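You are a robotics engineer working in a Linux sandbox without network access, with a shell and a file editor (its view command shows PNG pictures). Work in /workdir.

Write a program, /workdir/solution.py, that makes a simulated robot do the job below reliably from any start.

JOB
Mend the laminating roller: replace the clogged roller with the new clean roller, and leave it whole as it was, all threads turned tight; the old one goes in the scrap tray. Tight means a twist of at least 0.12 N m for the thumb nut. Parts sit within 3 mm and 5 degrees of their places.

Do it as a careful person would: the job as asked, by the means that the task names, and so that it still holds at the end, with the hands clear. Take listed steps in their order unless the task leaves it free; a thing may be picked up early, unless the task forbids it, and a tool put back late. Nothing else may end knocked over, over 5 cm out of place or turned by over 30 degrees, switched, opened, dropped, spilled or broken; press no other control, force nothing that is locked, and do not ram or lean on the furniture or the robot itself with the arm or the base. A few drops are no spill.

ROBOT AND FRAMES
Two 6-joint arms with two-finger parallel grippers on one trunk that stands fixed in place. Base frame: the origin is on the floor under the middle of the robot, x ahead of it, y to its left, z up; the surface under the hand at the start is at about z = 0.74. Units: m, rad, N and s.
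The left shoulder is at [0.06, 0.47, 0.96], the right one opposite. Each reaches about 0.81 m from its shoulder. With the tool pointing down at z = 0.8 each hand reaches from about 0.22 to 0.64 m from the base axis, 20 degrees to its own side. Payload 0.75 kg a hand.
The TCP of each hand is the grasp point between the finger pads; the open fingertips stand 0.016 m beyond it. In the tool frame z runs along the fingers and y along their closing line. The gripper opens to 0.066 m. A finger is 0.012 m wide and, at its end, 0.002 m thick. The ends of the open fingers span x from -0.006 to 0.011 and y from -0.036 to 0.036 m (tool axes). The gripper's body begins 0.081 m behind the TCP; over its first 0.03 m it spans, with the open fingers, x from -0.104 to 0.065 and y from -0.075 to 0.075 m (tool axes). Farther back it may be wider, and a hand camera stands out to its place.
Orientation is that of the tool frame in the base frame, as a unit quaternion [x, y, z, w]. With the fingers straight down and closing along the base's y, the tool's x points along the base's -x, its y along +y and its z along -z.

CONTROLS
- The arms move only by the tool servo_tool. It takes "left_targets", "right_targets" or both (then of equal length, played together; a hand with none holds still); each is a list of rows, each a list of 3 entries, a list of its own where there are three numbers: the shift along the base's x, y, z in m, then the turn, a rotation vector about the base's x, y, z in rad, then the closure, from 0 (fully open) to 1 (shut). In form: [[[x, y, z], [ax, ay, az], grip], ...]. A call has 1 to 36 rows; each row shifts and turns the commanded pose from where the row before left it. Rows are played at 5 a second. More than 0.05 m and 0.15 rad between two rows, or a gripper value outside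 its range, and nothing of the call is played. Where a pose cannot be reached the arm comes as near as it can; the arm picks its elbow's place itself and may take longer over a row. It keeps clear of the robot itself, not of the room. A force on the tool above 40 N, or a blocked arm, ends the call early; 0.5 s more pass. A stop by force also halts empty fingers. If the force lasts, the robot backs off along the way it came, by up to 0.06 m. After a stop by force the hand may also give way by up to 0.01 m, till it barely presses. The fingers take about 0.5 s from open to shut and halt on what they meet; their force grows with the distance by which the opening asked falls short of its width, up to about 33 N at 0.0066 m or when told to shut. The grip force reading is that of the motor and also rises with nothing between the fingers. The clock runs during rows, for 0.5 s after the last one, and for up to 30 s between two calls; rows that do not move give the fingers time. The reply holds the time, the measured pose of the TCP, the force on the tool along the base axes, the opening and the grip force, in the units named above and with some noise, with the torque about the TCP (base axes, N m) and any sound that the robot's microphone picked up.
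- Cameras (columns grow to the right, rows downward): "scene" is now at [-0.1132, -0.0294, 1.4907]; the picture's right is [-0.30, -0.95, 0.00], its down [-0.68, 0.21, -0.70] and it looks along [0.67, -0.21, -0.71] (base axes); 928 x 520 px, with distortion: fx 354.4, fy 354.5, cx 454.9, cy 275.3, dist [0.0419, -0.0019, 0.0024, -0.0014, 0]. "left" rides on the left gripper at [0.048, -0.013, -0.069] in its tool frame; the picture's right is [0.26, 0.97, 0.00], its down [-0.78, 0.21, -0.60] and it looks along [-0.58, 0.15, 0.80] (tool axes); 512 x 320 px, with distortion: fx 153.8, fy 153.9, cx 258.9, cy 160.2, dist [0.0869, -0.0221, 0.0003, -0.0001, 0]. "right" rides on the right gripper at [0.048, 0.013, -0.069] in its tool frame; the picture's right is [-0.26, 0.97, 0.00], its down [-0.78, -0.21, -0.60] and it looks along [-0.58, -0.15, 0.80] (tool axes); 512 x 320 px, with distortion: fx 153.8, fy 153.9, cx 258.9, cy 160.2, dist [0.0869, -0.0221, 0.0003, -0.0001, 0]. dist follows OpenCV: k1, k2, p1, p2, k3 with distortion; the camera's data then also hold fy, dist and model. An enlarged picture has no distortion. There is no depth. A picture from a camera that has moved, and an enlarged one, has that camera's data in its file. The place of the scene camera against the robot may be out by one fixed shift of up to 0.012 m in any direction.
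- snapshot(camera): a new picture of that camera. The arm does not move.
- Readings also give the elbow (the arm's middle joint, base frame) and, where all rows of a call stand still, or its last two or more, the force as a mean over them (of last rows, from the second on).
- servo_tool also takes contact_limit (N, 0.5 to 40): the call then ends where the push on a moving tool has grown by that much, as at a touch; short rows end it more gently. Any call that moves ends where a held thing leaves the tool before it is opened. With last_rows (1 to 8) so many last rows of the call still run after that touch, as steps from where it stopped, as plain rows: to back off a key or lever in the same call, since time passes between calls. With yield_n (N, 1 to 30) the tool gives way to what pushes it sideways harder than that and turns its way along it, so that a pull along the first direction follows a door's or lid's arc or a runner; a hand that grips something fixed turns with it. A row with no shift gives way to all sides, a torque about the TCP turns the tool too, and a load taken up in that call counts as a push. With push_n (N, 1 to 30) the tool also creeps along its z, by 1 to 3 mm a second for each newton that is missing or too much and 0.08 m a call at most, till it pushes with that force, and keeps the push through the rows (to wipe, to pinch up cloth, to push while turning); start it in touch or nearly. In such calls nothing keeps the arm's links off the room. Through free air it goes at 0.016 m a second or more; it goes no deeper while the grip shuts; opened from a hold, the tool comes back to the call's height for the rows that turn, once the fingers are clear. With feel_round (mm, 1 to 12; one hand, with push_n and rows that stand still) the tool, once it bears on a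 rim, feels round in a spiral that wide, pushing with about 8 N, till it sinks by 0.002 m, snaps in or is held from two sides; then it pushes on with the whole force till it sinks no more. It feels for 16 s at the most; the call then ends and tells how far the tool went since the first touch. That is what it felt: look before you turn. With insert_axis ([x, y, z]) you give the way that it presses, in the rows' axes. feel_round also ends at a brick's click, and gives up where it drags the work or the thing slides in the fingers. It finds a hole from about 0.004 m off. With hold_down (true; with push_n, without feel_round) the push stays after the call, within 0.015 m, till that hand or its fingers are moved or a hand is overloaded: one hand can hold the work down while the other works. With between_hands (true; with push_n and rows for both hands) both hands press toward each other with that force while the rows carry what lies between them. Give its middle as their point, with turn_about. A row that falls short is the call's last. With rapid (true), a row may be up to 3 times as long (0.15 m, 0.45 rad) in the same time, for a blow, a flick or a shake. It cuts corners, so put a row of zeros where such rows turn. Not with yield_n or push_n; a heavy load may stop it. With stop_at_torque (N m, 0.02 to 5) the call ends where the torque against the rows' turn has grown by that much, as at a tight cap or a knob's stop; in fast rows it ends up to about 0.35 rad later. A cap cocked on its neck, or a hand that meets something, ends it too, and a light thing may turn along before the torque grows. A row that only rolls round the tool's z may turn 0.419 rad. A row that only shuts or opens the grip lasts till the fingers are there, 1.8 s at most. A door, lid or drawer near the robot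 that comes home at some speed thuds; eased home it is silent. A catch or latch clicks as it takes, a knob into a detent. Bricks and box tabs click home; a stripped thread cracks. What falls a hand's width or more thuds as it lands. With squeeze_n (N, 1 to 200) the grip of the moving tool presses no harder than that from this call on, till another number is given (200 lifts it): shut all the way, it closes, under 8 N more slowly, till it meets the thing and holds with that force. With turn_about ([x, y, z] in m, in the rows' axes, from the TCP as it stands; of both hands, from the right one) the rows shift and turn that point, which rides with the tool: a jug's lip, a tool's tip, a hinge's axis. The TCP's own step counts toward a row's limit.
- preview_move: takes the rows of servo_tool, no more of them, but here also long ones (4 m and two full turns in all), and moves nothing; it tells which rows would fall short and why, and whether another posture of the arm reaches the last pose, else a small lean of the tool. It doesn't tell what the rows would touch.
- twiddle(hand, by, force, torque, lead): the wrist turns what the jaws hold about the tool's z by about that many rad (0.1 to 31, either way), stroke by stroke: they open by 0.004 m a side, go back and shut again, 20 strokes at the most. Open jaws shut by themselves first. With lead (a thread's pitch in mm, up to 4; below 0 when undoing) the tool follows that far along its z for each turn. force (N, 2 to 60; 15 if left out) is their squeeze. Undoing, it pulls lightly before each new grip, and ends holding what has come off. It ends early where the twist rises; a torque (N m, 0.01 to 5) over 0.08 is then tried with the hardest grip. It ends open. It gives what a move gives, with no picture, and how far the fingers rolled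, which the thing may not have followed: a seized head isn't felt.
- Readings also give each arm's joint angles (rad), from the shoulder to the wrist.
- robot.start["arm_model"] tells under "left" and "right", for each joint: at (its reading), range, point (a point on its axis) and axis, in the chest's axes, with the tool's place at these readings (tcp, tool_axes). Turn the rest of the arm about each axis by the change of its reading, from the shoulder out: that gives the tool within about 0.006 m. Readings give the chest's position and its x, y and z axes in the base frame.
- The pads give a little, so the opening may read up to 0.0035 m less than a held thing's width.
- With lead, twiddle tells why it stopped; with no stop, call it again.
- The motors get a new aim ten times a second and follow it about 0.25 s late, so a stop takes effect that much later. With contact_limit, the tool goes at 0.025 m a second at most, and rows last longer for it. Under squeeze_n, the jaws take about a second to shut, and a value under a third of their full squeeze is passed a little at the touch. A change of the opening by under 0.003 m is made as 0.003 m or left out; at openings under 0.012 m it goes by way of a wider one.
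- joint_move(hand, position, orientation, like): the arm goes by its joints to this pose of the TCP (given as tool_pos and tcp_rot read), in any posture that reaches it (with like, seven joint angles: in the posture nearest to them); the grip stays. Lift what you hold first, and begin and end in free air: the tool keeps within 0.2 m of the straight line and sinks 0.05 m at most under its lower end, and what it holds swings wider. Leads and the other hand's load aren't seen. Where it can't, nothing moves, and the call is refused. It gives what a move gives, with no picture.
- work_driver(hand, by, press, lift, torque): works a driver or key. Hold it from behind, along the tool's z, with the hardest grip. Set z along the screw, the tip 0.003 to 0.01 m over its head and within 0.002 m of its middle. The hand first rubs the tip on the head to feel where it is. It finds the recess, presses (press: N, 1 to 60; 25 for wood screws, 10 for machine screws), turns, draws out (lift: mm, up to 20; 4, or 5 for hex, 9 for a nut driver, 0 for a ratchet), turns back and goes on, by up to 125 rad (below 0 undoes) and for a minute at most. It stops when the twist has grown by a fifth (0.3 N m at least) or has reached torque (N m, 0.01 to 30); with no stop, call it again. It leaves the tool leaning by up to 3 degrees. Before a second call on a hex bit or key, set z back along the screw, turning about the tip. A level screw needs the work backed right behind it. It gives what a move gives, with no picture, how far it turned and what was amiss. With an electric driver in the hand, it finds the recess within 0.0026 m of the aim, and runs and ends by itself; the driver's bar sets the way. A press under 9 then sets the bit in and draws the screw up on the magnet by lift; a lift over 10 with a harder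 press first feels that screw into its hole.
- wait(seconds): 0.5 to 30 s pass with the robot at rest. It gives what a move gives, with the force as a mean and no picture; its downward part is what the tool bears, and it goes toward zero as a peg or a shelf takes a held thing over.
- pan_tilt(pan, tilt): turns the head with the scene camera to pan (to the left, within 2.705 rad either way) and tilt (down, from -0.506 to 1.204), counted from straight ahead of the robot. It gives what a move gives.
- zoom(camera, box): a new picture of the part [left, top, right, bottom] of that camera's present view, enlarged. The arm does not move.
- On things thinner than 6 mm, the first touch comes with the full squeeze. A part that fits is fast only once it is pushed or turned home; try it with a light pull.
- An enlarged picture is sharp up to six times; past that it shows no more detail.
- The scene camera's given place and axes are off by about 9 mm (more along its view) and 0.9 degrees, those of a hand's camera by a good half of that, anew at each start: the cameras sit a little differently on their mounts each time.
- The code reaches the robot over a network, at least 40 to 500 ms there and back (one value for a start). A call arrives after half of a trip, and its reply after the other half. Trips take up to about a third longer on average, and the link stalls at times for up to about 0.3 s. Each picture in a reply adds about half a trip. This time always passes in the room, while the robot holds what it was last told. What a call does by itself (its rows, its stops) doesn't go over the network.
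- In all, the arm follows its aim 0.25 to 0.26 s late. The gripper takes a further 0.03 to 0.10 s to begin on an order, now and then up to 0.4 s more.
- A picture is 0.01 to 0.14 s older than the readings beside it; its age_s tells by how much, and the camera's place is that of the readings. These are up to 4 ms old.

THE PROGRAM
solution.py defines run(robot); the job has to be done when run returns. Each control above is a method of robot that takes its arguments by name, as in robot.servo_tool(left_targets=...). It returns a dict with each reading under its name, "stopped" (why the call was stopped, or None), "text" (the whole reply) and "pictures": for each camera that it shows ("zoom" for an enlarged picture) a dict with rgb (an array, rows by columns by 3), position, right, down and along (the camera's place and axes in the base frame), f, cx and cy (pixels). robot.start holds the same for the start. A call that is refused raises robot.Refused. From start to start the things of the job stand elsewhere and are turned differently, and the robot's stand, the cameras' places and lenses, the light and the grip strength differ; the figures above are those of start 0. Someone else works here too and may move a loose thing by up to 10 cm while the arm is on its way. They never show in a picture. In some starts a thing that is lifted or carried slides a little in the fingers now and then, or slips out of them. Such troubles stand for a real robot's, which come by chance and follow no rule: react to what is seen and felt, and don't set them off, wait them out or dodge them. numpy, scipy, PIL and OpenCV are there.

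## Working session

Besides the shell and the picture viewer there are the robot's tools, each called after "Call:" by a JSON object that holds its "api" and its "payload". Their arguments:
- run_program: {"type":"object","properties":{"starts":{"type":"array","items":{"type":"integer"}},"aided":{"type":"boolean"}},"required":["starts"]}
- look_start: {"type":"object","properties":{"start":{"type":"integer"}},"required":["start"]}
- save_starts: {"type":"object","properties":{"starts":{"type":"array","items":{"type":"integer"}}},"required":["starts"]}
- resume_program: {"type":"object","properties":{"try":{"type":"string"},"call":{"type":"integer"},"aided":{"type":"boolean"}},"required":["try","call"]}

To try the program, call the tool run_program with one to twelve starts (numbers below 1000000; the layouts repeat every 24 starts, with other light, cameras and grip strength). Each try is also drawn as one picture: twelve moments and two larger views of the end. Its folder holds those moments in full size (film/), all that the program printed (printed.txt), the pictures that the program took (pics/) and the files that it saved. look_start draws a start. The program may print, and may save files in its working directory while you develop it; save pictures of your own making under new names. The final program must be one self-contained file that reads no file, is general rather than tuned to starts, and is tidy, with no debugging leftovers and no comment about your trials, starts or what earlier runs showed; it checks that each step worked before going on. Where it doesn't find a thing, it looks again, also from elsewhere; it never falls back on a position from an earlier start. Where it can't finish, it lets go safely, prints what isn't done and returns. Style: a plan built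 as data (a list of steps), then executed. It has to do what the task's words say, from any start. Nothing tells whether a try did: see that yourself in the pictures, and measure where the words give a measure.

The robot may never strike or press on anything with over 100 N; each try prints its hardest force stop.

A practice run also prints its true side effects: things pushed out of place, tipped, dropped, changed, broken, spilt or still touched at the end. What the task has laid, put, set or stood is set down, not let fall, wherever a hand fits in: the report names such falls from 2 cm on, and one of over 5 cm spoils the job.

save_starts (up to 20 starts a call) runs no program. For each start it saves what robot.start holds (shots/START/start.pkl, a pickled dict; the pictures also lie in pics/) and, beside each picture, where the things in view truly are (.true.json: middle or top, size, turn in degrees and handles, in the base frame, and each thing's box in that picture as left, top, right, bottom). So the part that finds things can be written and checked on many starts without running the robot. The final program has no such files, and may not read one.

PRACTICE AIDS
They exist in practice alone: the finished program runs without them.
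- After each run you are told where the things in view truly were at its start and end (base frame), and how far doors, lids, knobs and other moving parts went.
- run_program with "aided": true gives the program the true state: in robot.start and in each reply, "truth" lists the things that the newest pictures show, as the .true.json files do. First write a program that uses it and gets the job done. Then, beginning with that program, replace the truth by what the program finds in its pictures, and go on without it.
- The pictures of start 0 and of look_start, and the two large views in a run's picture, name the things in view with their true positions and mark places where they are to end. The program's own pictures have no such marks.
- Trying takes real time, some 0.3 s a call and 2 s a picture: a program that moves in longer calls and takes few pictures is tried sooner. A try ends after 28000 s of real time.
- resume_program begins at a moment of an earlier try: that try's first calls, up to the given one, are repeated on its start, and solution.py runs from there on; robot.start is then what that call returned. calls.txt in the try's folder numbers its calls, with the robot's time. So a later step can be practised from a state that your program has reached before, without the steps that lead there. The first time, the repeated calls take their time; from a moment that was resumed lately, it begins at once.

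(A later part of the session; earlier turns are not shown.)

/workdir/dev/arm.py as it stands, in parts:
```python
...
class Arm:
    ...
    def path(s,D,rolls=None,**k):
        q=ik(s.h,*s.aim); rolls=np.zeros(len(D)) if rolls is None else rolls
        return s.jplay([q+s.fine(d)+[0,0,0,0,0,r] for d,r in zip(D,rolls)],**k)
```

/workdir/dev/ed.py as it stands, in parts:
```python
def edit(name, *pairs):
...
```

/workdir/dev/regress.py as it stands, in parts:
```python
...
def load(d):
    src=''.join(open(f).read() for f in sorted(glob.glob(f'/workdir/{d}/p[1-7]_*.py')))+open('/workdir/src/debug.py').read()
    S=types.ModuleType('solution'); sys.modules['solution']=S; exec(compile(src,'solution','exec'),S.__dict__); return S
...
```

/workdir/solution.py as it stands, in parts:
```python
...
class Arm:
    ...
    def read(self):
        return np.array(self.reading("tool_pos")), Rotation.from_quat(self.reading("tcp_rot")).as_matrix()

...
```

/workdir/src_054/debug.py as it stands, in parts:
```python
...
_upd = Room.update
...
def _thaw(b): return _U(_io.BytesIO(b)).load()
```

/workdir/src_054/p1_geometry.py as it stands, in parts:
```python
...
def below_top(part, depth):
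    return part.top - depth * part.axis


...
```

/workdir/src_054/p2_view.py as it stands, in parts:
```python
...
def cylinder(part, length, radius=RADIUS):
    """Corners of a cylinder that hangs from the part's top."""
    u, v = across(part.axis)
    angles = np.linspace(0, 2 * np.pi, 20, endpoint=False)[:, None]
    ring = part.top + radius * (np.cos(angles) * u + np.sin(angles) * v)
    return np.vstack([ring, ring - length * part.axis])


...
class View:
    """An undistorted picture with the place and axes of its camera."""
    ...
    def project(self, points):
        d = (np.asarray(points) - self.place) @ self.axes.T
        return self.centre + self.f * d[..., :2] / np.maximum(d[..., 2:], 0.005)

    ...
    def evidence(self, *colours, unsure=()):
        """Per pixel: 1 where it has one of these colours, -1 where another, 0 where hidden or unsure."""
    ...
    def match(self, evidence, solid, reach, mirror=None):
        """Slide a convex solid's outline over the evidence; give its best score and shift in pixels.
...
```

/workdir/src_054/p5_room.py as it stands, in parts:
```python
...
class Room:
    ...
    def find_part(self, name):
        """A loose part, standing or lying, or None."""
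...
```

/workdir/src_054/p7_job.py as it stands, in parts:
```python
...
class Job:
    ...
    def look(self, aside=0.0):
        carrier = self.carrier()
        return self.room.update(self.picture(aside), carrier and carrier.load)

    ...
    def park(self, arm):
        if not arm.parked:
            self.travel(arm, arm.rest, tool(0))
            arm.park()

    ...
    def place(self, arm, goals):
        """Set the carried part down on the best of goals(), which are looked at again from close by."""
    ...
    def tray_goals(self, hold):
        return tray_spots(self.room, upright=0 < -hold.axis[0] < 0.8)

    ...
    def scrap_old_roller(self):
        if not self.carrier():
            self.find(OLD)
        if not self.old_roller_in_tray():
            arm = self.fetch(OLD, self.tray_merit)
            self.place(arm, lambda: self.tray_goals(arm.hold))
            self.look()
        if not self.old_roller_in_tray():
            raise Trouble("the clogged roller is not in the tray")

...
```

Call:
{"api": "run_program", "payload": {"starts": [210,211,214]}}

```text
start 210: the program ran to its end; ended at 293 s after 181 calls; force stops 0; side effects: none; picture: runs/055_start210/film.png
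truly, at the start (base frame, m): clean roller middle [0.629, 0.111, 0.777], turned 140.0 degrees; thumb nut middle [0.475, -0.08, 0.853], turned -90.0 degrees; clogged roller middle [0.475, -0.08, 0.807], turned -90.0 degrees; scrap top [0.4, 0.04, 0.744], turned -90.0 degrees; scrap tray middle [0.4, 0.04, 0.756], turned -90.0 degrees; roller stand middle [0.565, 0.04, 0.755], turned -90.0 degrees
truly, at the end (base frame, m): clean roller middle [0.629, 0.111, 0.777], turned 140.0 degrees; thumb nut middle [0.43, -0.349, 0.747], turned -37.0 degrees; clogged roller middle [0.406, 0.049, 0.781], turned 1.0 degrees; scrap top [0.4, 0.04, 0.744], turned -90.0 degrees; top tool chest drawer middle [0.519, 0.6, 0.872], slid to 0.0 (shut 0.0, open 0.375); rag middle [0.619, 0.549, 0.963], its own corners [[0.453, 0.718, 0.964], [0.451, 0.395, 0.963], [0.774, 0.386, 0.964], [0.776, 0.71, 0.963]], 100% lying open; silicone cup middle [0.355, -0.54, 0.77], turned -90.0 degrees; vacuum gauge middle [0.353, -0.685, 0.776], turned -90.0 degrees; second tool chest drawer middle [0.519, 0.6, 0.779], slid to 0.0 (shut 0.0, open 0.375); gasket middle [0.515, -0.505, 0.749], turned -90.0 degrees
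truly, parts that move: top tool chest drawer slides from 0 (shut) to 375 (open) mm: 0 at the start, 0 to 0 on the way, 0 at the end; second tool chest drawer slides from 0 (shut) to 375 (open) mm: 0 at the start, 0 to 0 on the way, 0 at the end
TROUBLE in scrap_old_roller call 174 : the clogged roller is not in the tray

start 211: the program ran to its end; ended at 306 s after 165 calls; force stops 0; side effects: none; picture: runs/055_start211/film.png
truly, at the start (base frame, m): clean roller middle [0.495, -0.071, 0.777], turned -8.0 degrees; thumb nut middle [0.475, -0.13, 0.853], turned -90.0 degrees; clogged roller middle [0.475, -0.13, 0.807], turned -90.0 degrees; scrap top [0.4, -0.01, 0.744], turned -90.0 degrees; scrap tray middle [0.4, -0.01, 0.756], turned -90.0 degrees; silicone cup middle [0.355, -0.59, 0.77], turned -90.0 degrees; roller stand middle [0.565, -0.01, 0.755], turned -90.0 degrees
truly, at the end (base frame, m): clean roller middle [0.495, -0.071, 0.777], turned -8.0 degrees; thumb nut middle [0.411, -0.407, 0.747], turned -50.0 degrees; clogged roller middle [0.408, -0.006, 0.781], turned -135.0 degrees; scrap top [0.4, -0.01, 0.744], turned -90.0 degrees; top tool chest drawer middle [0.519, 0.55, 0.872], slid to 0.0 (shut 0.0, open 0.375); rag middle [0.619, 0.499, 0.963], its own corners [[0.454, 0.668, 0.964], [0.451, 0.345, 0.963], [0.774, 0.336, 0.964], [0.777, 0.66, 0.963]], 100% lying open; silicone cup middle [0.355, -0.59, 0.77], turned -90.0 degrees; second tool chest drawer middle [0.519, 0.55, 0.779], slid to 0.0 (shut 0.0, open 0.375); vacuum gauge middle [0.353, -0.735, 0.776], turned -90.0 degrees; gasket middle [0.515, -0.555, 0.749], turned -90.0 degrees
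truly, parts that move: top tool chest drawer slides from 0 (shut) to 375 (open) mm: 0 at the start, 0 to 0 on the way, 0 at the end; second tool chest drawer slides from 0 (shut) to 375 (open) mm: 0 at the start, 0 to 0 on the way, 0 at the end
TROUBLE in scrap_old_roller call 159 : the clogged roller is not in the tray

start 214: the program ran to its end; ended at 317 s after 169 calls; force stops 0; side effects: none; picture: runs/055_start214/film.png
truly, at the start (base frame, m): clean roller middle [0.56, 0.055, 0.777], turned -114.0 degrees; thumb nut middle [0.525, -0.13, 0.853], turned -90.0 degrees; clogged roller middle [0.525, -0.13, 0.807], turned -90.0 degrees; scrap top [0.45, -0.01, 0.744], turned -90.0 degrees; scrap tray middle [0.45, -0.01, 0.756], turned -90.0 degrees; roller stand middle [0.615, -0.01, 0.755], turned -90.0 degrees; roller leaflet middle [0.772, -0.238, 0.873], turned -92.0 degrees
truly, at the end (base frame, m): clean roller middle [0.56, 0.055, 0.777], turned -114.0 degrees; thumb nut middle [0.428, -0.407, 0.747], turned -27.0 degrees; clogged roller middle [0.453, -0.006, 0.781], turned -54.0 degrees; scrap top [0.45, -0.01, 0.744], turned -90.0 degrees; top tool chest drawer middle [0.569, 0.55, 0.872], slid to 0.0 (shut 0.0, open 0.375); silicone cup middle [0.405, -0.59, 0.77], turned -90.0 degrees; rag middle [0.669, 0.499, 0.963], its own corners [[0.504, 0.668, 0.964], [0.501, 0.345, 0.963], [0.824, 0.336, 0.964], [0.827, 0.66, 0.963]], 100% lying open; second tool chest drawer middle [0.569, 0.55, 0.779], slid to 0.0 (shut 0.0, open 0.375); vacuum gauge middle [0.403, -0.735, 0.776], turned -90.0 degrees; gasket middle [0.565, -0.555, 0.749], turned -90.0 degrees
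truly, parts that move: top tool chest drawer slides from 0 (shut) to 375 (open) mm: 0 at the start, 0 to 0 on the way, 0 at the end; second tool chest drawer slides from 0 (shut) to 375 (open) mm: 0 at the start, 0 to 0 on the way, 0 at the end
TROUBLE in scrap_old_roller call 162 : the clogged roller is not in the tray
```

```bash
cd /workdir && for s in 210 211 214; do echo == $s; grep -E "^(##|  look)" runs/055_start$s/log.txt | cut -c1-200 | tail -9; done
```

```text
== 210
  look 3 axle [474.2 -80.3] tray [406.5  38.1] stand [563.7  33.5] {'clean': [625.0, 103.0, 778.0]}
#### step 3 pull the clogged roller off the axle call 124
  look 4 axle [474.2 -80.3] tray [406.5  38.1] stand [563.7  33.5] {'clean': [625.0, 103.0, 778.0], 'thumb': [433.0, -349.0, 747.0]}
#### step 4 set the clogged roller down in the scrap tray call 157
  look 5 axle [474.2 -80.3] tray [406.5  38.1] stand [563.7  33.5] {'clean': [625.0, 103.0, 778.0], 'thumb': [429.0, -347.0, 747.0]}
  look 6 axle [474.2 -80.3] tray [406.5  38.1] stand [563.7  33.5] {'clean': [625.0, 103.0, 778.0], 'thumb': [429.0, -347.0, 747.0], 'clogg': [257.0, -220.0, 752.0]}
## TROUBLE in scrap_old_roller call 174 : the clogged roller is not in the tray
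  look 7 axle [474.2 -80.3] tray [406.6  38. ] stand [563.7  34.3] {'clean': [625.0, 103.0, 778.0], 'thumb': [429.0, -347.0, 747.0], 'clogg': [413.0, 47.0, 778.0]}
#### step 5 slide the clean roller on the axle call 181
== 211
  look 3 axle [ 475.9 -132.1] tray [407.  -14.4] stand [564.5 -14.4] {'clean': [496.0, -74.0, 778.0]}
#### step 3 pull the clogged roller off the axle call 118
  look 4 axle [ 475.9 -132.1] tray [407.  -14.3] stand [564.5 -14.3] {'clean': [496.0, -73.0, 778.0], 'thumb': [417.0, -408.0, 747.0]}
#### step 4 set the clogged roller down in the scrap tray call 141
  look 5 axle [ 475.9 -132.1] tray [407.  -14.3] stand [564.5 -14.3] {'clean?': [496.0, -73.0, 778.0], 'thumb': [414.0, -407.0, 747.0]}
  look 6 axle [ 475.9 -132.1] tray [407.  -14.3] stand [564.5 -14.3] {'clean?': [496.0, -73.0, 778.0], 'thumb': [414.0, -407.0, 747.0], 'clogg': [258.0, -249.0, 752.0]}
## TROUBLE in scrap_old_roller call 159 : the clogged roller is not in the tray
  look 7 axle [ 475.9 -132.1] tray [407.  -14.3] stand [564.5 -14.3] {'clean': [496.0, -73.0, 778.0], 'thumb': [412.0, -405.0, 747.0], 'clogg': [415.0, -9.0, 778.0]}
#### step 5 slide the clean roller on the axle call 165
== 214
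  look 3 axle [ 524.4 -133.9] tray [457.  -16.4] stand [613.6 -18.1] {'clean': [562.0, 45.0, 778.0]}
#### step 3 pull the clogged roller off the axle call 122
  look 4 axle [ 524.4 -133.9] tray [457.1 -16.4] stand [613.7 -18.1] {'clean': [562.0, 45.0, 778.0], 'thumb': [433.0, -404.0, 747.0]}
#### step 4 set the clogged roller down in the scrap tray call 145
  look 5 axle [ 524.4 -133.9] tray [457.1 -16.4] stand [613.7 -18.1] {'clean?': [562.0, 45.0, 778.0], 'thumb?': [433.0, -404.0, 747.0]}
  look 6 axle [ 524.4 -133.9] tray [457.1 -16.4] stand [613.7 -18.1] {'clean?': [562.0, 45.0, 778.0], 'thumb?': [433.0, -404.0, 747.0], 'clogg': [312.0, -22.0, 752.0]}
## TROUBLE in scrap_old_roller call 162 : the clogged roller is not in the tray
  look 7 axle [ 524.4 -133.9] tray [457.1 -16.4] stand [613.7 -18.1] {'clean': [562.0, 45.0, 778.0], 'thumb': [429.0, -401.0, 747.0], 'clogg': [460.0, -12.0, 778.0]}
#### step 5 slide the clean roller on the axle call 169
```

```bash
cd /workdir && cat > dev/edge.py <<'EOF'
import sys,pickle,glob,cv2; sys.path.insert(0,'/workdir/dev')
from regress import *
tiles=[]
for s in (210,211,214):
    run=f'runs/055_start{s}'; d=pickle.load(open(run+'/look06.pkl','rb'))
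    for S in (A,B):
        sys.modules['solution']=S
        room=S._thaw(pickle.load(open(run+'/step4.pkl','rb'))['job']).room
        v=S.View(dict(rgb=d['rgb'],f=d['f'],cx=d['cx'],cy=d['cy']),d['place'],d['axes'],d['bench']); v.hidden=d['hidden'].copy()
        S._upd(room,v); p=room.find_part(S.OLD); m=p and S.below_top(p,.0375)
        print(s,'old' if S is A else 'new',p and (m.round(3).tolist(),'inside bench by %.4f'%cv2.pointPolygonTest(room.bench,(float(m[0]),float(m[1])),True),'score %.2f'%v.match(v.evidence('resin'),S.cylinder(p,.075),3)[0]))
    im=d['rgb'][...,::-1].copy()
    if p: cv2.polylines(im,[cv2.convexHull(v.project(S.cylinder(p,.075)).astype(np.int32))],True,(0,0,255),2)
    tiles.append(cv2.resize(im,(464,260),interpolation=cv2.INTER_AREA))
cv2.imwrite('scratch/edge.png',np.hstack(tiles))
EOF
python dev/edge.py
```

```text
210 old ([0.257, -0.22, 0.752], 'inside bench by -0.0026', 'score 0.45')
210 new ([0.257, -0.22, 0.752], 'inside bench by -0.0026', 'score 0.45')
211 old ([0.258, -0.249, 0.752], 'inside bench by -0.0016', 'score 0.40')
211 new ([0.258, -0.249, 0.752], 'inside bench by -0.0016', 'score 0.40')
214 old ([0.312, -0.022, 0.752], 'inside bench by 0.0119', 'score 0.56')
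214 new ([0.312, -0.022, 0.752], 'inside bench by 0.0119', 'score 0.56')
```

View /workdir/scratch/edge.png

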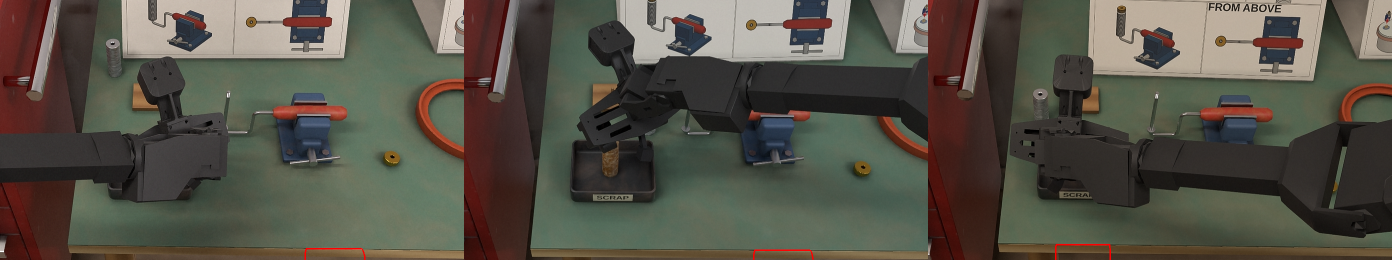

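```bash
cd /workdir && python - <<'EOF'
exec(open('dev/ed.py').read())
edit('p7_job.py',
("""            self.place(arm, lambda: self.tray_goals(arm.hold))
            self.look()
""","""            self.place(arm, lambda: self.tray_goals(arm.hold))
            self.park(arm)      # out of the camera's view of the tray
            self.look()
"""))
EOF
./build.sh clean && cp solution.py solution_056.py && cp -r src src_056 && diff solution.py solution_054.py; md5sum solution.py
```

```text
1830d1829
<             self.park(arm)      # out of the camera's view of the tray
191c03df96207c901c6e4be97fbc5a83  solution.py
```

Call:
{"api": "run_program", "payload": {"starts": [216,217,218,219,220,221,222,223,224,225,226,227]}}

```text
start 216: the program ran to its end; ended at 708 s after 440 calls; force stops 0; side effects: none; picture: runs/056_start216/film.png
truly, at the start (base frame, m): clean roller middle [0.496, -0.131, 0.777], turned 160.0 degrees; thumb nut middle [0.425, -0.13, 0.853], turned -90.0 degrees; clogged roller middle [0.425, -0.13, 0.807], turned -90.0 degrees; scrap top [0.35, -0.01, 0.744], turned -90.0 degrees; scrap tray middle [0.35, -0.01, 0.756], turned -90.0 degrees; gasket middle [0.465, -0.555, 0.749], turned -90.0 degrees; silicone cup middle [0.305, -0.59, 0.77], turned -90.0 degrees; roller stand middle [0.515, -0.01, 0.755], turned -90.0 degrees; roller leaflet middle [0.677, -0.176, 0.873], turned -84.0 degrees; vacuum gauge middle [0.303, -0.735, 0.776], turned -90.0 degrees
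truly, at the end (base frame, m): clean roller middle [0.425, -0.13, 0.807], turned 114.0 degrees; thumb nut middle [0.425, -0.13, 0.853], turned 155.0 degrees; clogged roller middle [0.349, -0.008, 0.781], turned -145.0 degrees; scrap top [0.35, -0.01, 0.744], turned -90.0 degrees; rag middle [0.569, 0.499, 0.963], its own corners [[0.404, 0.668, 0.964], [0.401, 0.345, 0.963], [0.724, 0.336, 0.964], [0.727, 0.66, 0.963]], 100% lying open; top tool chest drawer middle [0.469, 0.55, 0.872], slid to 0.0 (shut 0.0, open 0.375); silicone cup middle [0.305, -0.59, 0.77], turned -90.0 degrees; second tool chest drawer middle [0.469, 0.55, 0.779], slid to 0.0 (shut 0.0, open 0.375); gasket middle [0.465, -0.555, 0.749], turned -90.0 degrees; vacuum gauge middle [0.303, -0.735, 0.776], turned -90.0 degrees
truly, parts that move: top tool chest drawer slides from 0 (shut) to 375 (open) mm: 0 at the start, 0 to 0 on the way, 0 at the end; second tool chest drawer slides from 0 (shut) to 375 (open) mm: 0 at the start, 0 to 0 on the way, 0 at the end
Done: the clean roller is on, its nut tightened with 0.21 N m; the old one is in the tray.

start 217: the program ran to its end; ended at 1334 s after 651 calls; force stops 0; side effects: lr nut on the floor; picture: runs/056_start217/film.png
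truly, at the start (base frame, m): clean roller middle [0.544, 0.01, 0.777], turned 169.0 degrees; thumb nut middle [0.425, -0.03, 0.853], turned -90.0 degrees; clogged roller middle [0.425, -0.03, 0.807], turned -90.0 degrees; scrap top [0.35, 0.09, 0.744], turned -90.0 degrees; scrap tray middle [0.35, 0.09, 0.756], turned -90.0 degrees; roller stand middle [0.515, 0.09, 0.755], turned -90.0 degrees; roller leaflet middle [0.691, -0.135, 0.873], turned -94.0 degrees; silicone cup middle [0.305, -0.49, 0.77], turned -90.0 degrees; gasket middle [0.465, -0.455, 0.749], turned -90.0 degrees
truly, at the end (base frame, m): clean roller middle [0.425, -0.03, 0.807], turned 168.0 degrees; thumb nut middle [0.776, -0.058, 0.007], turned -24.0 degrees; clogged roller middle [0.358, 0.093, 0.781], turned -129.0 degrees; scrap top [0.35, 0.09, 0.744], turned -90.0 degrees; rag middle [0.569, 0.599, 0.963], its own corners [[0.404, 0.768, 0.964], [0.401, 0.445, 0.963], [0.724, 0.436, 0.964], [0.727, 0.76, 0.963]], 100% lying open; top tool chest drawer middle [0.469, 0.65, 0.872], slid to 0.0 (shut 0.0, open 0.375); silicone cup middle [0.305, -0.49, 0.77], turned -90.0 degrees; vacuum gauge middle [0.303, -0.635, 0.776], turned -90.0 degrees; gasket middle [0.465, -0.455, 0.749], turned -90.0 degrees; second tool chest drawer middle [0.469, 0.65, 0.779], slid to 0.0 (shut 0.0, open 0.375); vacuum pot middle [0.46, -0.66, 0.782], turned -90.0 degrees; fittings board middle [0.303, -0.72, 0.749], turned -90.0 degrees
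truly, parts that move: top tool chest drawer slides from 0 (shut) to 375 (open) mm: 0 at the start, 0 to 0 on the way, 0 at the end; second tool chest drawer slides from 0 (shut) to 375 (open) mm: 0 at the start, 0 to 0 on the way, 0 at the end
Trouble: the thumb nut has shifted in the fingers.
Trouble: the thumb nut has shifted in the fingers.
Trouble: the thumb nut slipped out of the fingers.
Trouble: the thumb nut slipped out of the fingers.
Trouble: the thumb nut is nowhere to be seen.
Trouble: the thumb nut is nowhere to be seen.
Trouble: the thumb nut is nowhere to be seen.
Trouble: the thumb nut is nowhere to be seen.
Trouble: the thumb nut is nowhere to be seen.
Trouble: the thumb nut is nowhere to be seen.
Trouble: the thumb nut is nowhere to be seen.
Trouble: the thumb nut is nowhere to be seen.
Trouble: the thumb nut is nowhere to be seen.
Trouble: the thumb nut is nowhere to be seen.
Trouble: the thumb nut is nowhere to be seen.
Not done: screw the thumb nut on and tighten it; clear the hands and check the work.

start 218: the program ran to its end; ended at 729 s after 443 calls; force stops 0; side effects: none; picture: runs/056_start218/film.png
truly, at the start (base frame, m): clean roller middle [0.485, 0.034, 0.777], turned 119.0 degrees; thumb nut middle [0.425, 0.07, 0.853], turned -90.0 degrees; clogged roller middle [0.425, 0.07, 0.807], turned -90.0 degrees; scrap top [0.336, 0.059, 0.744], turned -82.0 degrees; scrap tray middle [0.336, 0.059, 0.756], turned -82.0 degrees; roller stand middle [0.515, 0.19, 0.755], turned -90.0 degrees; silicone cup middle [0.305, -0.39, 0.77], turned -90.0 degrees; roller leaflet middle [0.686, 0.032, 0.873], turned -89.0 degrees; gasket middle [0.465, -0.355, 0.749], turned -90.0 degrees
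truly, at the end (base frame, m): clean roller middle [0.425, 0.07, 0.807], turned 163.0 degrees; thumb nut middle [0.425, 0.07, 0.853], turned 147.0 degrees; clogged roller middle [0.336, 0.05, 0.781], turned -38.0 degrees; scrap top [0.336, 0.059, 0.744], turned -82.0 degrees; vacuum gauge middle [0.303, -0.535, 0.776], turned -90.0 degrees; silicone cup middle [0.305, -0.39, 0.77], turned -90.0 degrees; rag middle [0.569, 0.699, 0.963], its own corners [[0.403, 0.868, 0.964], [0.401, 0.545, 0.963], [0.724, 0.536, 0.964], [0.726, 0.86, 0.963]], 100% lying open; vacuum pot middle [0.46, -0.56, 0.782], turned -90.0 degrees; top tool chest drawer middle [0.469, 0.75, 0.872], slid to 0.0 (shut 0.0, open 0.375); fittings board middle [0.303, -0.62, 0.749], turned -90.0 degrees; gasket middle [0.465, -0.355, 0.749], turned -90.0 degrees
truly, parts that move: top tool chest drawer slides from 0 (shut) to 375 (open) mm: 0 at the start, 0 to 0 on the way, 0 at the end
Done: the clean roller is on, its nut tightened with 0.22 N m; the old one is in the tray.

start 219: the program ran to its end; ended at 692 s after 440 calls; force stops 0; side effects: none; picture: runs/056_start219/film.png
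truly, at the start (base frame, m): clean roller middle [0.493, 0.112, 0.777], turned 11.0 degrees; thumb nut middle [0.425, 0.07, 0.853], turned -90.0 degrees; clogged roller middle [0.425, 0.07, 0.807], turned -90.0 degrees; scrap top [0.328, 0.09, 0.744], turned 96.0 degrees; scrap tray middle [0.328, 0.09, 0.756], turned 96.0 degrees; roller stand middle [0.515, 0.19, 0.755], turned -90.0 degrees; silicone cup middle [0.305, -0.39, 0.77], turned -90.0 degrees; gasket middle [0.465, -0.355, 0.749], turned -90.0 degrees; roller leaflet middle [0.71, 0.072, 0.873], turned -91.0 degrees
truly, at the end (base frame, m): clean roller middle [0.425, 0.07, 0.807], turned 40.0 degrees; thumb nut middle [0.425, 0.07, 0.853], turned -127.0 degrees; clogged roller middle [0.334, 0.088, 0.781], turned -42.0 degrees; scrap top [0.328, 0.09, 0.744], turned 96.0 degrees; vacuum gauge middle [0.303, -0.535, 0.776], turned -90.0 degrees; silicone cup middle [0.305, -0.39, 0.77], turned -90.0 degrees; rag middle [0.569, 0.699, 0.963], its own corners [[0.404, 0.868, 0.964], [0.401, 0.545, 0.963], [0.724, 0.536, 0.964], [0.727, 0.86, 0.963]], 100% lying open; vacuum pot middle [0.46, -0.56, 0.782], turned -90.0 degrees; top tool chest drawer middle [0.469, 0.75, 0.872], slid to 0.0 (shut 0.0, open 0.375); fittings board middle [0.303, -0.62, 0.749], turned -90.0 degrees; gasket middle [0.465, -0.355, 0.749], turned -90.0 degrees
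truly, parts that move: top tool chest drawer slides from 0 (shut) to 375 (open) mm: 0 at the start, 0 to 0 on the way, 0 at the end
Done: the clean roller is on, its nut tightened with 0.21 N m; the old one is in the tray.

start 220: the program ran to its end; ended at 1633 s after 768 calls; force stops 0; side effects: none; picture: runs/056_start220/film.png
truly, at the start (base frame, m): clean roller middle [0.381, 0.141, 0.777], turned -83.0 degrees; thumb nut middle [0.425, 0.07, 0.853], turned -90.0 degrees; clogged roller middle [0.425, 0.07, 0.807], turned -90.0 degrees; scrap top [0.546, 0.077, 0.744], turned -175.0 degrees; roller stand middle [0.515, 0.19, 0.755], turned -90.0 degrees; scrap tray middle [0.546, 0.077, 0.756], turned -175.0 degrees; roller leaflet middle [0.729, 0.04, 0.873], turned -90.0 degrees; silicone cup middle [0.305, -0.39, 0.77], turned -90.0 degrees
truly, at the end (base frame, m): clean roller middle [0.425, 0.07, 0.807], turned -8.0 degrees; thumb nut middle [0.191, 0.06, 0.058], turned -16.0 degrees; clogged roller middle [0.551, 0.077, 0.781], turned -74.0 degrees; scrap top [0.547, 0.077, 0.744], turned -175.0 degrees; vacuum gauge middle [0.303, -0.535, 0.776], turned -90.0 degrees; silicone cup middle [0.305, -0.39, 0.77], turned -90.0 degrees; rag middle [0.569, 0.699, 0.963], its own corners [[0.404, 0.868, 0.964], [0.401, 0.545, 0.963], [0.724, 0.536, 0.964], [0.727, 0.86, 0.963]], 100% lying open; vacuum pot middle [0.46, -0.56, 0.782], turned -90.0 degrees; top tool chest drawer middle [0.469, 0.75, 0.872], slid to 0.0 (shut 0.0, open 0.375); fittings board middle [0.303, -0.62, 0.749], turned -90.0 degrees; gasket middle [0.465, -0.355, 0.749], turned -90.0 degrees
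truly, parts that move: top tool chest drawer slides from 0 (shut) to 375 (open) mm: 0 at the start, 0 to 0 on the way, 0 at the end
Trouble: stopped in row 5 (left hand): the held thing left the tool; the commanded pose is now the measured one.
Trouble: the nut does not show on the axle.
Trouble: the thumb nut is nowhere to be seen.
Trouble: the thumb nut is nowhere to be seen.
Trouble: the thumb nut is nowhere to be seen.
Trouble: the thumb nut is nowhere to be seen.
Trouble: the thumb nut is nowhere to be seen.
Trouble: the thumb nut is nowhere to be seen.
Trouble: the thumb nut is nowhere to be seen.
Trouble: the thumb nut is nowhere to be seen.
Trouble: the thumb nut is nowhere to be seen.
Trouble: the thumb nut is nowhere to be seen.
Trouble: the thumb nut is nowhere to be seen.
Trouble: the thumb nut is nowhere to be seen.
Trouble: the thumb nut is nowhere to be seen.
Trouble: the thumb nut is nowhere to be seen.
Trouble: the thumb nut is nowhere to be seen.
Not done: screw the thumb nut on and tighten it; clear the hands and check the work.

start 221: the program ran to its end; ended at 651 s after 463 calls; force stops 0; side effects: none; picture: runs/056_start221/film.png
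truly, at the start (base frame, m): clean roller middle [0.539, 0.0, 0.777], turned 158.0 degrees; thumb nut middle [0.425, -0.03, 0.853], turned -90.0 degrees; clogged roller middle [0.425, -0.03, 0.807], turned -90.0 degrees; scrap top [0.35, 0.09, 0.744], turned -90.0 degrees; scrap tray middle [0.35, 0.09, 0.756], turned -90.0 degrees; gasket middle [0.465, -0.455, 0.749], turned -90.0 degrees; silicone cup middle [0.305, -0.49, 0.77], turned -90.0 degrees; roller stand middle [0.515, 0.09, 0.755], turned -90.0 degrees; roller leaflet middle [0.729, -0.06, 0.873], turned -90.0 degrees
truly, at the end (base frame, m): clean roller middle [0.425, -0.03, 0.807], turned 141.0 degrees; thumb nut middle [0.425, -0.03, 0.853], turned -155.0 degrees; clogged roller middle [0.354, 0.09, 0.781], turned -169.0 degrees; scrap top [0.35, 0.09, 0.744], turned -90.0 degrees; rag middle [0.569, 0.599, 0.963], its own corners [[0.404, 0.768, 0.964], [0.401, 0.445, 0.963], [0.724, 0.436, 0.964], [0.727, 0.76, 0.963]], 100% lying open; top tool chest drawer middle [0.469, 0.65, 0.872], slid to 0.0 (shut 0.0, open 0.375); silicone cup middle [0.305, -0.49, 0.77], turned -90.0 degrees; vacuum gauge middle [0.303, -0.635, 0.776], turned -90.0 degrees; gasket middle [0.465, -0.455, 0.749], turned -90.0 degrees; second tool chest drawer middle [0.469, 0.65, 0.779], slid to 0.0 (shut 0.0, open 0.375); vacuum pot middle [0.46, -0.66, 0.782], turned -90.0 degrees; fittings board middle [0.303, -0.72, 0.749], turned -90.0 degrees
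truly, parts that move: top tool chest drawer slides from 0 (shut) to 375 (open) mm: 0 at the start, 0 to 0 on the way, 0 at the end; second tool chest drawer slides from 0 (shut) to 375 (open) mm: 0 at the start, 0 to 0 on the way, 0 at the end
Done: the clean roller is on, its nut tightened with 0.24 N m; the old one is in the tray.

start 222: the program ran to its end; ended at 758 s after 433 calls; force stops 0; side effects: none; picture: runs/056_start222/film.png
truly, at the start (base frame, m): clean roller middle [0.399, -0.073, 0.777], turned -34.0 degrees; thumb nut middle [0.475, -0.08, 0.853], turned -90.0 degrees; clogged roller middle [0.475, -0.08, 0.807], turned -90.0 degrees; scrap top [0.4, 0.04, 0.744], turned -90.0 degrees; scrap tray middle [0.4, 0.04, 0.756], turned -90.0 degrees; roller stand middle [0.565, 0.04, 0.755], turned -90.0 degrees; gasket middle [0.515, -0.505, 0.749], turned -90.0 degrees; silicone cup middle [0.355, -0.54, 0.77], turned -90.0 degrees; roller leaflet middle [0.772, -0.171, 0.873], turned -87.0 degrees
truly, at the end (base frame, m): clean roller middle [0.475, -0.08, 0.807], turned -11.0 degrees; thumb nut middle [0.475, -0.08, 0.853], turned 145.0 degrees; clogged roller middle [0.397, 0.052, 0.781], turned -145.0 degrees; scrap top [0.4, 0.04, 0.744], turned -90.0 degrees; top tool chest drawer middle [0.519, 0.6, 0.872], slid to 0.0 (shut 0.0, open 0.375); rag middle [0.619, 0.549, 0.963], its own corners [[0.453, 0.718, 0.964], [0.451, 0.395, 0.963], [0.774, 0.386, 0.964], [0.776, 0.71, 0.963]], 100% lying open; silicone cup middle [0.355, -0.54, 0.77], turned -90.0 degrees; vacuum gauge middle [0.353, -0.685, 0.776], turned -90.0 degrees; second tool chest drawer middle [0.519, 0.6, 0.779], slid to 0.0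 (shut 0.0, open 0.375); gasket middle [0.515, -0.505, 0.749], turned -90.0 degrees
truly, parts that move: top tool chest drawer slides from 0 (shut) to 375 (open) mm: 0 at the start, 0 to 0 on the way, 0 at the end; second tool chest drawer slides from 0 (shut) to 375 (open) mm: 0 at the start, 0 to 0 on the way, 0 at the end
Done: the clean roller is on, its nut tightened with 0.22 N m; the old one is in the tray.

start 223: the program ran to its end; ended at 621 s after 386 calls; force stops 0; side effects: none; picture: runs/056_start223/film.png
truly, at the start (base frame, m): clean roller middle [0.48, -0.146, 0.777], turned 166.0 degrees; thumb nut middle [0.425, -0.13, 0.853], turned -90.0 degrees; clogged roller middle [0.425, -0.13, 0.807], turned -90.0 degrees; scrap top [0.35, -0.01, 0.744], turned -90.0 degrees; scrap tray middle [0.35, -0.01, 0.756], turned -90.0 degrees; roller stand middle [0.515, -0.01, 0.755], turned -90.0 degrees; gasket middle [0.465, -0.555, 0.749], turned -90.0 degrees; silicone cup middle [0.305, -0.59, 0.77], turned -90.0 degrees; roller leaflet middle [0.694, -0.203, 0.873], turned -84.0 degrees
truly, at the end (base frame, m): clean roller middle [0.425, -0.13, 0.807], turned 98.0 degrees; thumb nut middle [0.425, -0.13, 0.853], turned 148.0 degrees; clogged roller middle [0.36, -0.017, 0.781], turned -149.0 degrees; scrap top [0.35, -0.01, 0.744], turned -90.0 degrees; rag middle [0.569, 0.499, 0.963], its own corners [[0.403, 0.668, 0.964], [0.401, 0.345, 0.963], [0.724, 0.336, 0.964], [0.726, 0.66, 0.963]], 100% lying open; top tool chest drawer middle [0.469, 0.55, 0.872], slid to 0.0 (shut 0.0, open 0.375); silicone cup middle [0.305, -0.59, 0.77], turned -90.0 degrees; second tool chest drawer middle [0.469,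 0.55, 0.779], slid to 0.0 (shut 0.0, open 0.375); gasket middle [0.465, -0.555, 0.749], turned -90.0 degrees; vacuum gauge middle [0.303, -0.735, 0.776], turned -90.0 degrees
truly, parts that move: top tool chest drawer slides from 0 (shut) to 375 (open) mm: 0 at the start, 0 to 0 on the way, 0 at the end; second tool chest drawer slides from 0 (shut) to 375 (open) mm: 0 at the start, 0 to 0 on the way, 0 at the end
Done: the clean roller is on, its nut tightened with 0.25 N m; the old one is in the tray.

start 224: the program ran to its end; ended at 878 s after 501 calls; force stops 0; side effects: none; picture: runs/056_start224/film.png
truly, at the start (base frame, m): clean roller middle [0.504, -0.181, 0.777], turned 94.0 degrees; thumb nut middle [0.525, -0.13, 0.853], turned -90.0 degrees; clogged roller middle [0.525, -0.13, 0.807], turned -90.0 degrees; scrap top [0.45, -0.01, 0.744], turned -90.0 degrees; scrap tray middle [0.45, -0.01, 0.756], turned -90.0 degrees; silicone cup middle [0.405, -0.59, 0.77], turned -90.0 degrees; gasket middle [0.565, -0.555, 0.749], turned -90.0 degrees
truly, at the end (base frame, m): clean roller middle [0.525, -0.13, 0.807], turned 106.0 degrees; thumb nut middle [0.525, -0.13, 0.853], turned 146.0 degrees; clogged roller middle [0.453, -0.013, 0.781], turned -114.0 degrees; scrap top [0.45, -0.01, 0.744], turned -90.0 degrees; top tool chest drawer middle [0.569, 0.55, 0.872], slid to 0.0 (shut 0.0, open 0.375); silicone cup middle [0.405, -0.59, 0.77], turned -90.0 degrees; rag middle [0.669, 0.499, 0.963], its own corners [[0.503, 0.668, 0.964], [0.501, 0.345, 0.963], [0.824, 0.336, 0.964], [0.826, 0.66, 0.963]], 100% lying open; second tool chest drawer middle [0.569, 0.55, 0.779], slid to 0.0 (shut 0.0, open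 0.375); vacuum gauge middle [0.403, -0.735, 0.776], turned -90.0 degrees; gasket middle [0.565, -0.555, 0.749], turned -90.0 degrees
truly, parts that move: top tool chest drawer slides from 0 (shut) to 375 (open) mm: 0 at the start, 0 to 0 on the way, 0 at the end; second tool chest drawer slides from 0 (shut) to 375 (open) mm: 0 at the start, 0 to 0 on the way, 0 at the end
Trouble: the thumb nut slipped out of the fingers.
Trouble: the thumb nut has shifted in the fingers.
Done: the clean roller is on, its nut tightened with 0.22 N m; the old one is in the tray.

start 225: the program ran to its end; ended at 943 s after 499 calls; force stops 0; side effects: none; picture: runs/056_start225/film.png
truly, at the start (base frame, m): clean roller middle [0.568, 0.041, 0.752], turned 31.0 degrees; thumb nut middle [0.425, -0.03, 0.853], turned -90.0 degrees; clogged roller middle [0.425, -0.03, 0.807], turned -90.0 degrees; scrap top [0.394, 0.074, 0.744], turned -171.0 degrees; scrap tray middle [0.394, 0.074, 0.756], turned -171.0 degrees; roller stand middle [0.525, 0.108, 0.755], turned -67.0 degrees
truly, at the end (base frame, m): clean roller middle [0.425, -0.031, 0.807], turned -99.0 degrees; thumb nut middle [0.425, -0.03, 0.853], turned 149.0 degrees; clogged roller middle [0.401, 0.07, 0.781], turned -117.0 degrees; scrap top [0.394, 0.074, 0.744], turned -171.0 degrees; rag middle [0.569, 0.599, 0.963], its own corners [[0.404, 0.768, 0.964], [0.401, 0.445, 0.963], [0.724, 0.436, 0.964], [0.727, 0.76, 0.963]], 100% lying open; top tool chest drawer middle [0.469, 0.65, 0.872], slid to 0.0 (shut 0.0, open 0.375); silicone cup middle [0.305, -0.49, 0.77], turned -90.0 degrees; vacuum gauge middle [0.303, -0.635, 0.776], turned -90.0 degrees; gasket middle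 [0.465, -0.455, 0.749], turned -90.0 degrees; second tool chest drawer middle [0.469, 0.65, 0.779], slid to 0.0 (shut 0.0, open 0.375); vacuum pot middle [0.46, -0.66, 0.782], turned -90.0 degrees
truly, parts that move: top tool chest drawer slides from 0 (shut) to 375 (open) mm: 0 at the start, 0 to 0 on the way, 0 at the end; second tool chest drawer slides from 0 (shut) to 375 (open) mm: 0 at the start, 0 to 0 on the way, 0 at the end
Done: the clean roller is on, its nut tightened with 0.31 N m; the old one is in the tray.

start 226: the program ran to its end; ended at 690 s after 426 calls; force stops 0; side effects: none; picture: runs/056_start226/film.png
truly, at the start (base frame, m): clean roller middle [0.514, -0.145, 0.777], turned -137.0 degrees; thumb nut middle [0.425, -0.08, 0.853], turned -90.0 degrees; clogged roller middle [0.425, -0.08, 0.807], turned -90.0 degrees; scrap top [0.35, 0.04, 0.744], turned -90.0 degrees; scrap tray middle [0.35, 0.04, 0.756], turned -90.0 degrees; roller stand middle [0.515, 0.04, 0.755], turned -90.0 degrees; silicone cup middle [0.305, -0.54, 0.77], turned -90.0 degrees; gasket middle [0.465, -0.505, 0.749], turned -90.0 degrees
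truly, at the end (base frame, m): clean roller middle [0.425, -0.08, 0.807], turned -172.0 degrees; thumb nut middle [0.425, -0.08, 0.853], turned -75.0 degrees; clogged roller middle [0.348, 0.04, 0.781], turned -136.0 degrees; scrap top [0.35, 0.04, 0.744], turned -90.0 degrees; rag middle [0.569, 0.549, 0.963], its own corners [[0.404, 0.718, 0.964], [0.401, 0.395, 0.963], [0.724, 0.386, 0.964], [0.727, 0.71, 0.963]], 100% lying open; top tool chest drawer middle [0.469, 0.6, 0.872], slid to 0.0 (shut 0.0, open 0.375); silicone cup middle [0.305, -0.54, 0.77], turned -90.0 degrees; second tool chest drawer middle [0.469, 0.6, 0.779], slid to 0.0 (shut 0.0, open 0.375); gasket middle [0.465, -0.505, 0.749], turned -90.0 degrees; vacuum gauge middle [0.303, -0.685, 0.776], turned -90.0 degrees; vacuum pot middle [0.46, -0.71, 0.782], turned -90.0 degrees
truly, parts that move: top tool chest drawer slides from 0 (shut) to 375 (open) mm: 0 at the start, 0 to 0 on the way, 0 at the end; second tool chest drawer slides from 0 (shut) to 375 (open) mm: 0 at the start, 0 to 0 on the way, 0 at the end
Done: the clean roller is on, its nut tightened with 0.21 N m; the old one is in the tray.

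start 227: the program ran to its end; ended at 671 s after 445 calls; force stops 0; side effects: none; picture: runs/056_start227/film.png
truly, at the start (base frame, m): clean roller middle [0.575, -0.005, 0.777], turned -114.0 degrees; thumb nut middle [0.425, -0.03, 0.853], turned -90.0 degrees; clogged roller middle [0.425, -0.03, 0.807], turned -90.0 degrees; scrap top [0.35, 0.09, 0.744], turned -90.0 degrees; scrap tray middle [0.35, 0.09, 0.756], turned -90.0 degrees; roller stand middle [0.515, 0.09, 0.755], turned -90.0 degrees; silicone cup middle [0.305, -0.49, 0.77], turned -90.0 degrees; gasket middle [0.465, -0.455, 0.749], turned -90.0 degrees; roller leaflet middle [0.723, -0.033, 0.873], turned -90.0 degrees
truly, at the end (base frame, m): clean roller middle [0.425, -0.03, 0.807], turned -141.0 degrees; thumb nut middle [0.425, -0.03, 0.853], turned 123.0 degrees; clogged roller middle [0.355, 0.089, 0.781], turned -168.0 degrees; scrap top [0.35, 0.09, 0.744], turned -90.0 degrees; rag middle [0.569, 0.599, 0.963], its own corners [[0.403, 0.768, 0.964], [0.401, 0.445, 0.963], [0.724, 0.436, 0.964], [0.726, 0.76, 0.963]], 100% lying open; top tool chest drawer middle [0.469, 0.65, 0.872], slid to 0.0 (shut 0.0, open 0.375); silicone cup middle [0.305, -0.49, 0.77], turned -90.0 degrees; vacuum gauge middle [0.303, -0.635, 0.776], turned -90.0 degrees; gasket middle [0.465, -0.455, 0.749], turned -90.0 degrees; second tool chest drawer middle [0.469, 0.65, 0.779], slid to 0.0 (shut 0.0, open 0.375); vacuum pot middle [0.46, -0.66, 0.782], turned -90.0 degrees; fittings board middle [0.303, -0.72, 0.749], turned -90.0 degrees
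truly, parts that move: top tool chest drawer slides from 0 (shut) to 375 (open) mm: 0 at the start, 0 to 0 on the way, 0 at the end; second tool chest drawer slides from 0 (shut) to 375 (open) mm: 0 at the start, 0 to 0 on the way, 0 at the end
Done: the clean roller is on, its nut tightened with 0.41 N m; the old one is in the tray.
```

```bash
cd /workdir; cat runs/056_start220/calls.txt | awk '{printf "%s:%s:%s ", $1,$2,substr($4,1,1)} NR==135{exit}' | cut -c1-2500 | tail -c 1100; echo; ls runs/056_start220/pics | grep png | head -40 | tr '\n' ' '; echo; python - <<'EOF'
import json,glob,numpy as np
for f in sorted(glob.glob('/workdir/runs/056_start220/pics/*_zoom.json'))[:34]:
    j=json.load(open(f)); print(f[-13:-10],np.round(j['position'],3).tolist(),end=' | ')
EOF
```

```text
 38:67.6:s 39:71.1:s 40:71.6:z 41:73.5:s 42:75.0:s 43:76.5:s 44:78.5:s 45:82.2:s 46:84.0:s 47:86.0:s 48:87.8:s 49:91.4:s 50:91.9:z 51:93.8:s 52:95.7:s 53:99.5:s 54:101.6:s 55:103.5:s 56:105.7:s 57:109.2:s 58:109.6:z 59:111.5:s 60:113.5:s 61:117.2:s 62:119.2:s 63:121.0:s 64:122.9:s 65:126.5:s 66:126.9:z 67:129.2:s 68:133.0:s 69:135.0:s 70:137.0:s 71:138.9:s 72:142.6:s 73:143.0:z 74:145.1:s 75:146.6:s 76:148.3:s 77:149.8:s 78:151.4:s 79:153.3:s 80:157.0:s 81:158.9:s 82:160.8:s 83:163.6:s 84:167.1:s 85:167.4:z 86:169.8:s 87:173.5:s 88:175.4:s 89:177.3:s 90:179.8:s 91:183.3:s 92:183.8:z 93:185.8:s 94:187.7:s 95:191.5:s 96:193.4:s 97:195.2:s 98:197.6:s 99:200.1:s 100:208.1:s 101:210.0:s 102:211.1:j 103:212.8:s 104:220.7:s 105:222.8:s 106:223.1:z 107:225.3:s 108:227.6:s 109:235.6:s 110:237.6:s 111:238.8:j 112:239.4:z 113:240.2:z 114:243.6:s 115:249.7:s 116:252.2:s 117:252.7:z 118:255.5:s 119:255.9:z 120:258.4:s 121:258.8:z 122:261.0:s 123:262.5:s 124:264.2:s 125:265.7:s 126:267.6:s 127:268.0:z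 128:268.8:z 129:269.4:z 130:272.4:s 131:275.1:s 132:277.7:s 133:278.0:z 134:278.9:z 135:279.6:z 

000_left.png 000_right.png 000_scene.png 010_scene.png 011_zoom.png 015_left.png 016_zoom.png 017_zoom.png 018_zoom.png 019_zoom.png 020_zoom.png 022_zoom.png 025_zoom.png 026_zoom.png 028_zoom.png 029_zoom.png 032_zoom.png 038_zoom.png 051_zoom.png 064_zoom.png 075_zoom.png 086_zoom.png 095_zoom.png 109_zoom.png 118_zoom.png 135_zoom.png 142_zoom.png 143_zoom.png 148_zoom.png 150_zoom.png 152_zoom.png 159_zoom.png 160_zoom.png 161_zoom.png 165_zoom.png 166_zoom.png 168_zoom.png 174_zoom.png 175_zoom.png 195_zoom.png 
011 [-0.114, -0.0, 1.482] | 016 [0.37, 0.101, 0.984] | 017 [0.37, 0.101, 0.984] | 018 [0.37, 0.1, 0.984] | 019 [0.37, 0.1, 0.984] | 020 [0.37, 0.1, 0.984] | 022 [0.37, 0.1, 0.984] | 025 [0.448, 0.033, 0.964] | 026 [0.448, 0.033, 0.964] | 028 [0.451, 0.028, 0.941] | 029 [0.451, 0.028, 0.941] | 032 [0.452, 0.028, 0.941] | 038 [0.479, 0.073, 0.935] | 051 [0.477, 0.076, 0.929] | 064 [0.479, 0.075, 0.935] | 075 [0.48, 0.074, 0.936] | 086 [0.479, 0.074, 0.936] | 095 [0.479, 0.075, 0.937] | 109 [0.479, 0.074, 0.937] | 118 [0.479, 0.075, 0.936] | 135 [0.454, 0.031, 0.964] | 142 [-0.114, -0.0, 1.482] | 143 [-0.114, -0.0, 1.482] | 148 [0.402, 0.157, 0.929] | 150 [0.398, 0.152, 0.89] | 152 [0.398, 0.146, 0.864] | 159 [0.4, 0.144, 0.858] | 160 [0.4, 0.144, 0.858] | 161 [0.4, 0.144, 0.858] | 165 [0.4, 0.145, 0.926] | 166 [0.4, 0.145, 0.926] | 168 [0.4, 0.145, 0.926] | 174 [-0.114, -0.0, 1.482] | 175 [0.516, 0.155, 0.905] | 
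```

```bash
cd /workdir && python - <<'EOF'
import cv2,numpy as np
t=[]
for n in ('095','109','118','135'):
    im=cv2.imread(f'runs/056_start220/pics/{n}_zoom.png'); im=cv2.resize(im,(340,212),interpolation=cv2.INTER_AREA); cv2.putText(im,n,(4,18),0,.6,(0,255,255),2); t.append(im)
cv2.imwrite('scratch/220.png',np.hstack(t))
EOF
grep -l "held thing left" runs/04*/printed.txt runs/05*/printed.txt runs/03[6-9]*/printed.txt 2>/dev/null | tr '\n' ' '; echo
python - <<'EOF'
import glob,re,collections
# every pull test at unscrewing in the logged runs: rise and force per pull, and where nuts were lost
lost=collections.Counter(); n=0; pulls=collections.Counter(); worst=[]
for f in sorted(glob.glob('/workdir/runs/03[6-8]_*/log.txt')+glob.glob('/workdir/runs/04[0-3]_*/log.txt')+glob.glob('/workdir/runs/047_*/log.txt')):
    L=open(f).read().split('\n'); n+=1; step=None
    for i,l in enumerate(L):
        if l.startswith('#### step'): step=l.split()[2]
        if 'held thing left' in l and l[0].isdigit(): lost[(step,l.split()[3])]+=1
        m=re.match(r'\d+ \d+ [lr] nut_is_fast/push \[.*?\] F \[.*?, .*?, (.*?)\]',l)
        if m: worst.append(float(m.group(1)))
print(n,'runs',sorted(lost.items()))
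import numpy as np; w=np.array(worst); print(len(w),np.percentile(w,[0,1,5,25,50]))
EOF
```

```text
runs/044_start176/printed.txt runs/047_start180/printed.txt runs/056_start220/printed.txt runs/038_start89/printed.txt 
84 runs [(('2', 'nut_is_fast/push'), 2), (('2', 'travel/move'), 3), (('4', 'pick/move'), 1), (('4', 'travel/move'), 1), (('5', 'pick/move'), 1), (('5', 'travel/move'), 2), (('6', 'nut_catches/roll'), 2), (('6', 'pick/move'), 8), (('6', 'travel/move'), 3)]
1636 [-21.6 -19.1 -17.9 -15.7  -2.4]
```

View /workdir/scratch/220.png

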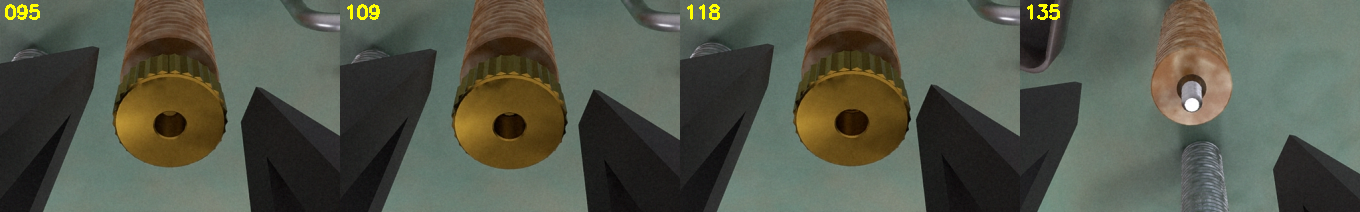

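```bash
cd /workdir && for f in $(grep -l "nut_is_fast/push.*held thing left" runs/03[6-8]_*/log.txt runs/04[0-37]_*/log.txt); do echo == $f; grep -E "^[0-9]+ " $f | grep -B4 -m1 "nut_is_fast/push.*held thing left" | cut -c1-150; done; md5sum solution.py runs/056_start227/solution.py
```

```text
== runs/038_start89/log.txt
93 168 l regrip_nut/roll [419.3  12.1 872.2] F [-2.0, 2.2, -0.7] Mz 0.02 w 0.0363  
95 171 l regrip_nut/jaws [419.3  11.8 872.5] F [3.3, -4.7, 1.2] Mz 0.06 w 0.0224  
96 174 l unscrew/roll [421.4  12.2 876.8] F [1.5, -0.6, 0.5] Mz -0.03 w 0.0224  
97 176 l nut_is_fast/push [420.2  12.4 887.6] F [-2.2, 4.0, -1.6] Mz -0.03 w 0.0224  
98 178 l nut_is_fast/push [421.   11.2 904.3] F [4.4, -5.3, 1.5] Mz -0.05 w 0.0 stopped in row 5 (left hand): the held thing left the tool; the comman
== runs/047_start180/log.txt
96 163 l regrip_nut/settle [423.3  66.4 876.1] F [3.0, -3.1, -1.3] Mz 0.06 w 0.0362  
97 165 l regrip_nut/jaws [422.3  66.9 876.3] F [-1.8, 1.2, -0.7] Mz 0.05 w 0.0223  
98 168 l unscrew/roll [423.8  67.  878.9] F [2.5, -2.9, 1.1] Mz -0.03 w 0.0226  
99 170 l nut_is_fast/push [422.8  68.1 884.6] F [-0.4, 0.4, -2.0] Mz -0.03 w 0.0226  
100 172 l nut_is_fast/push [422.6  68.5 897.9] F [0.4, 0.3, -2.1] Mz -0.07 w 0.0 stopped in row 5 (left hand): the held thing left the tool; the comma
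191c03df96207c901c6e4be97fbc5a83  solution.py
191c03df96207c901c6e4be97fbc5a83  runs/056_start227/solution.py
```

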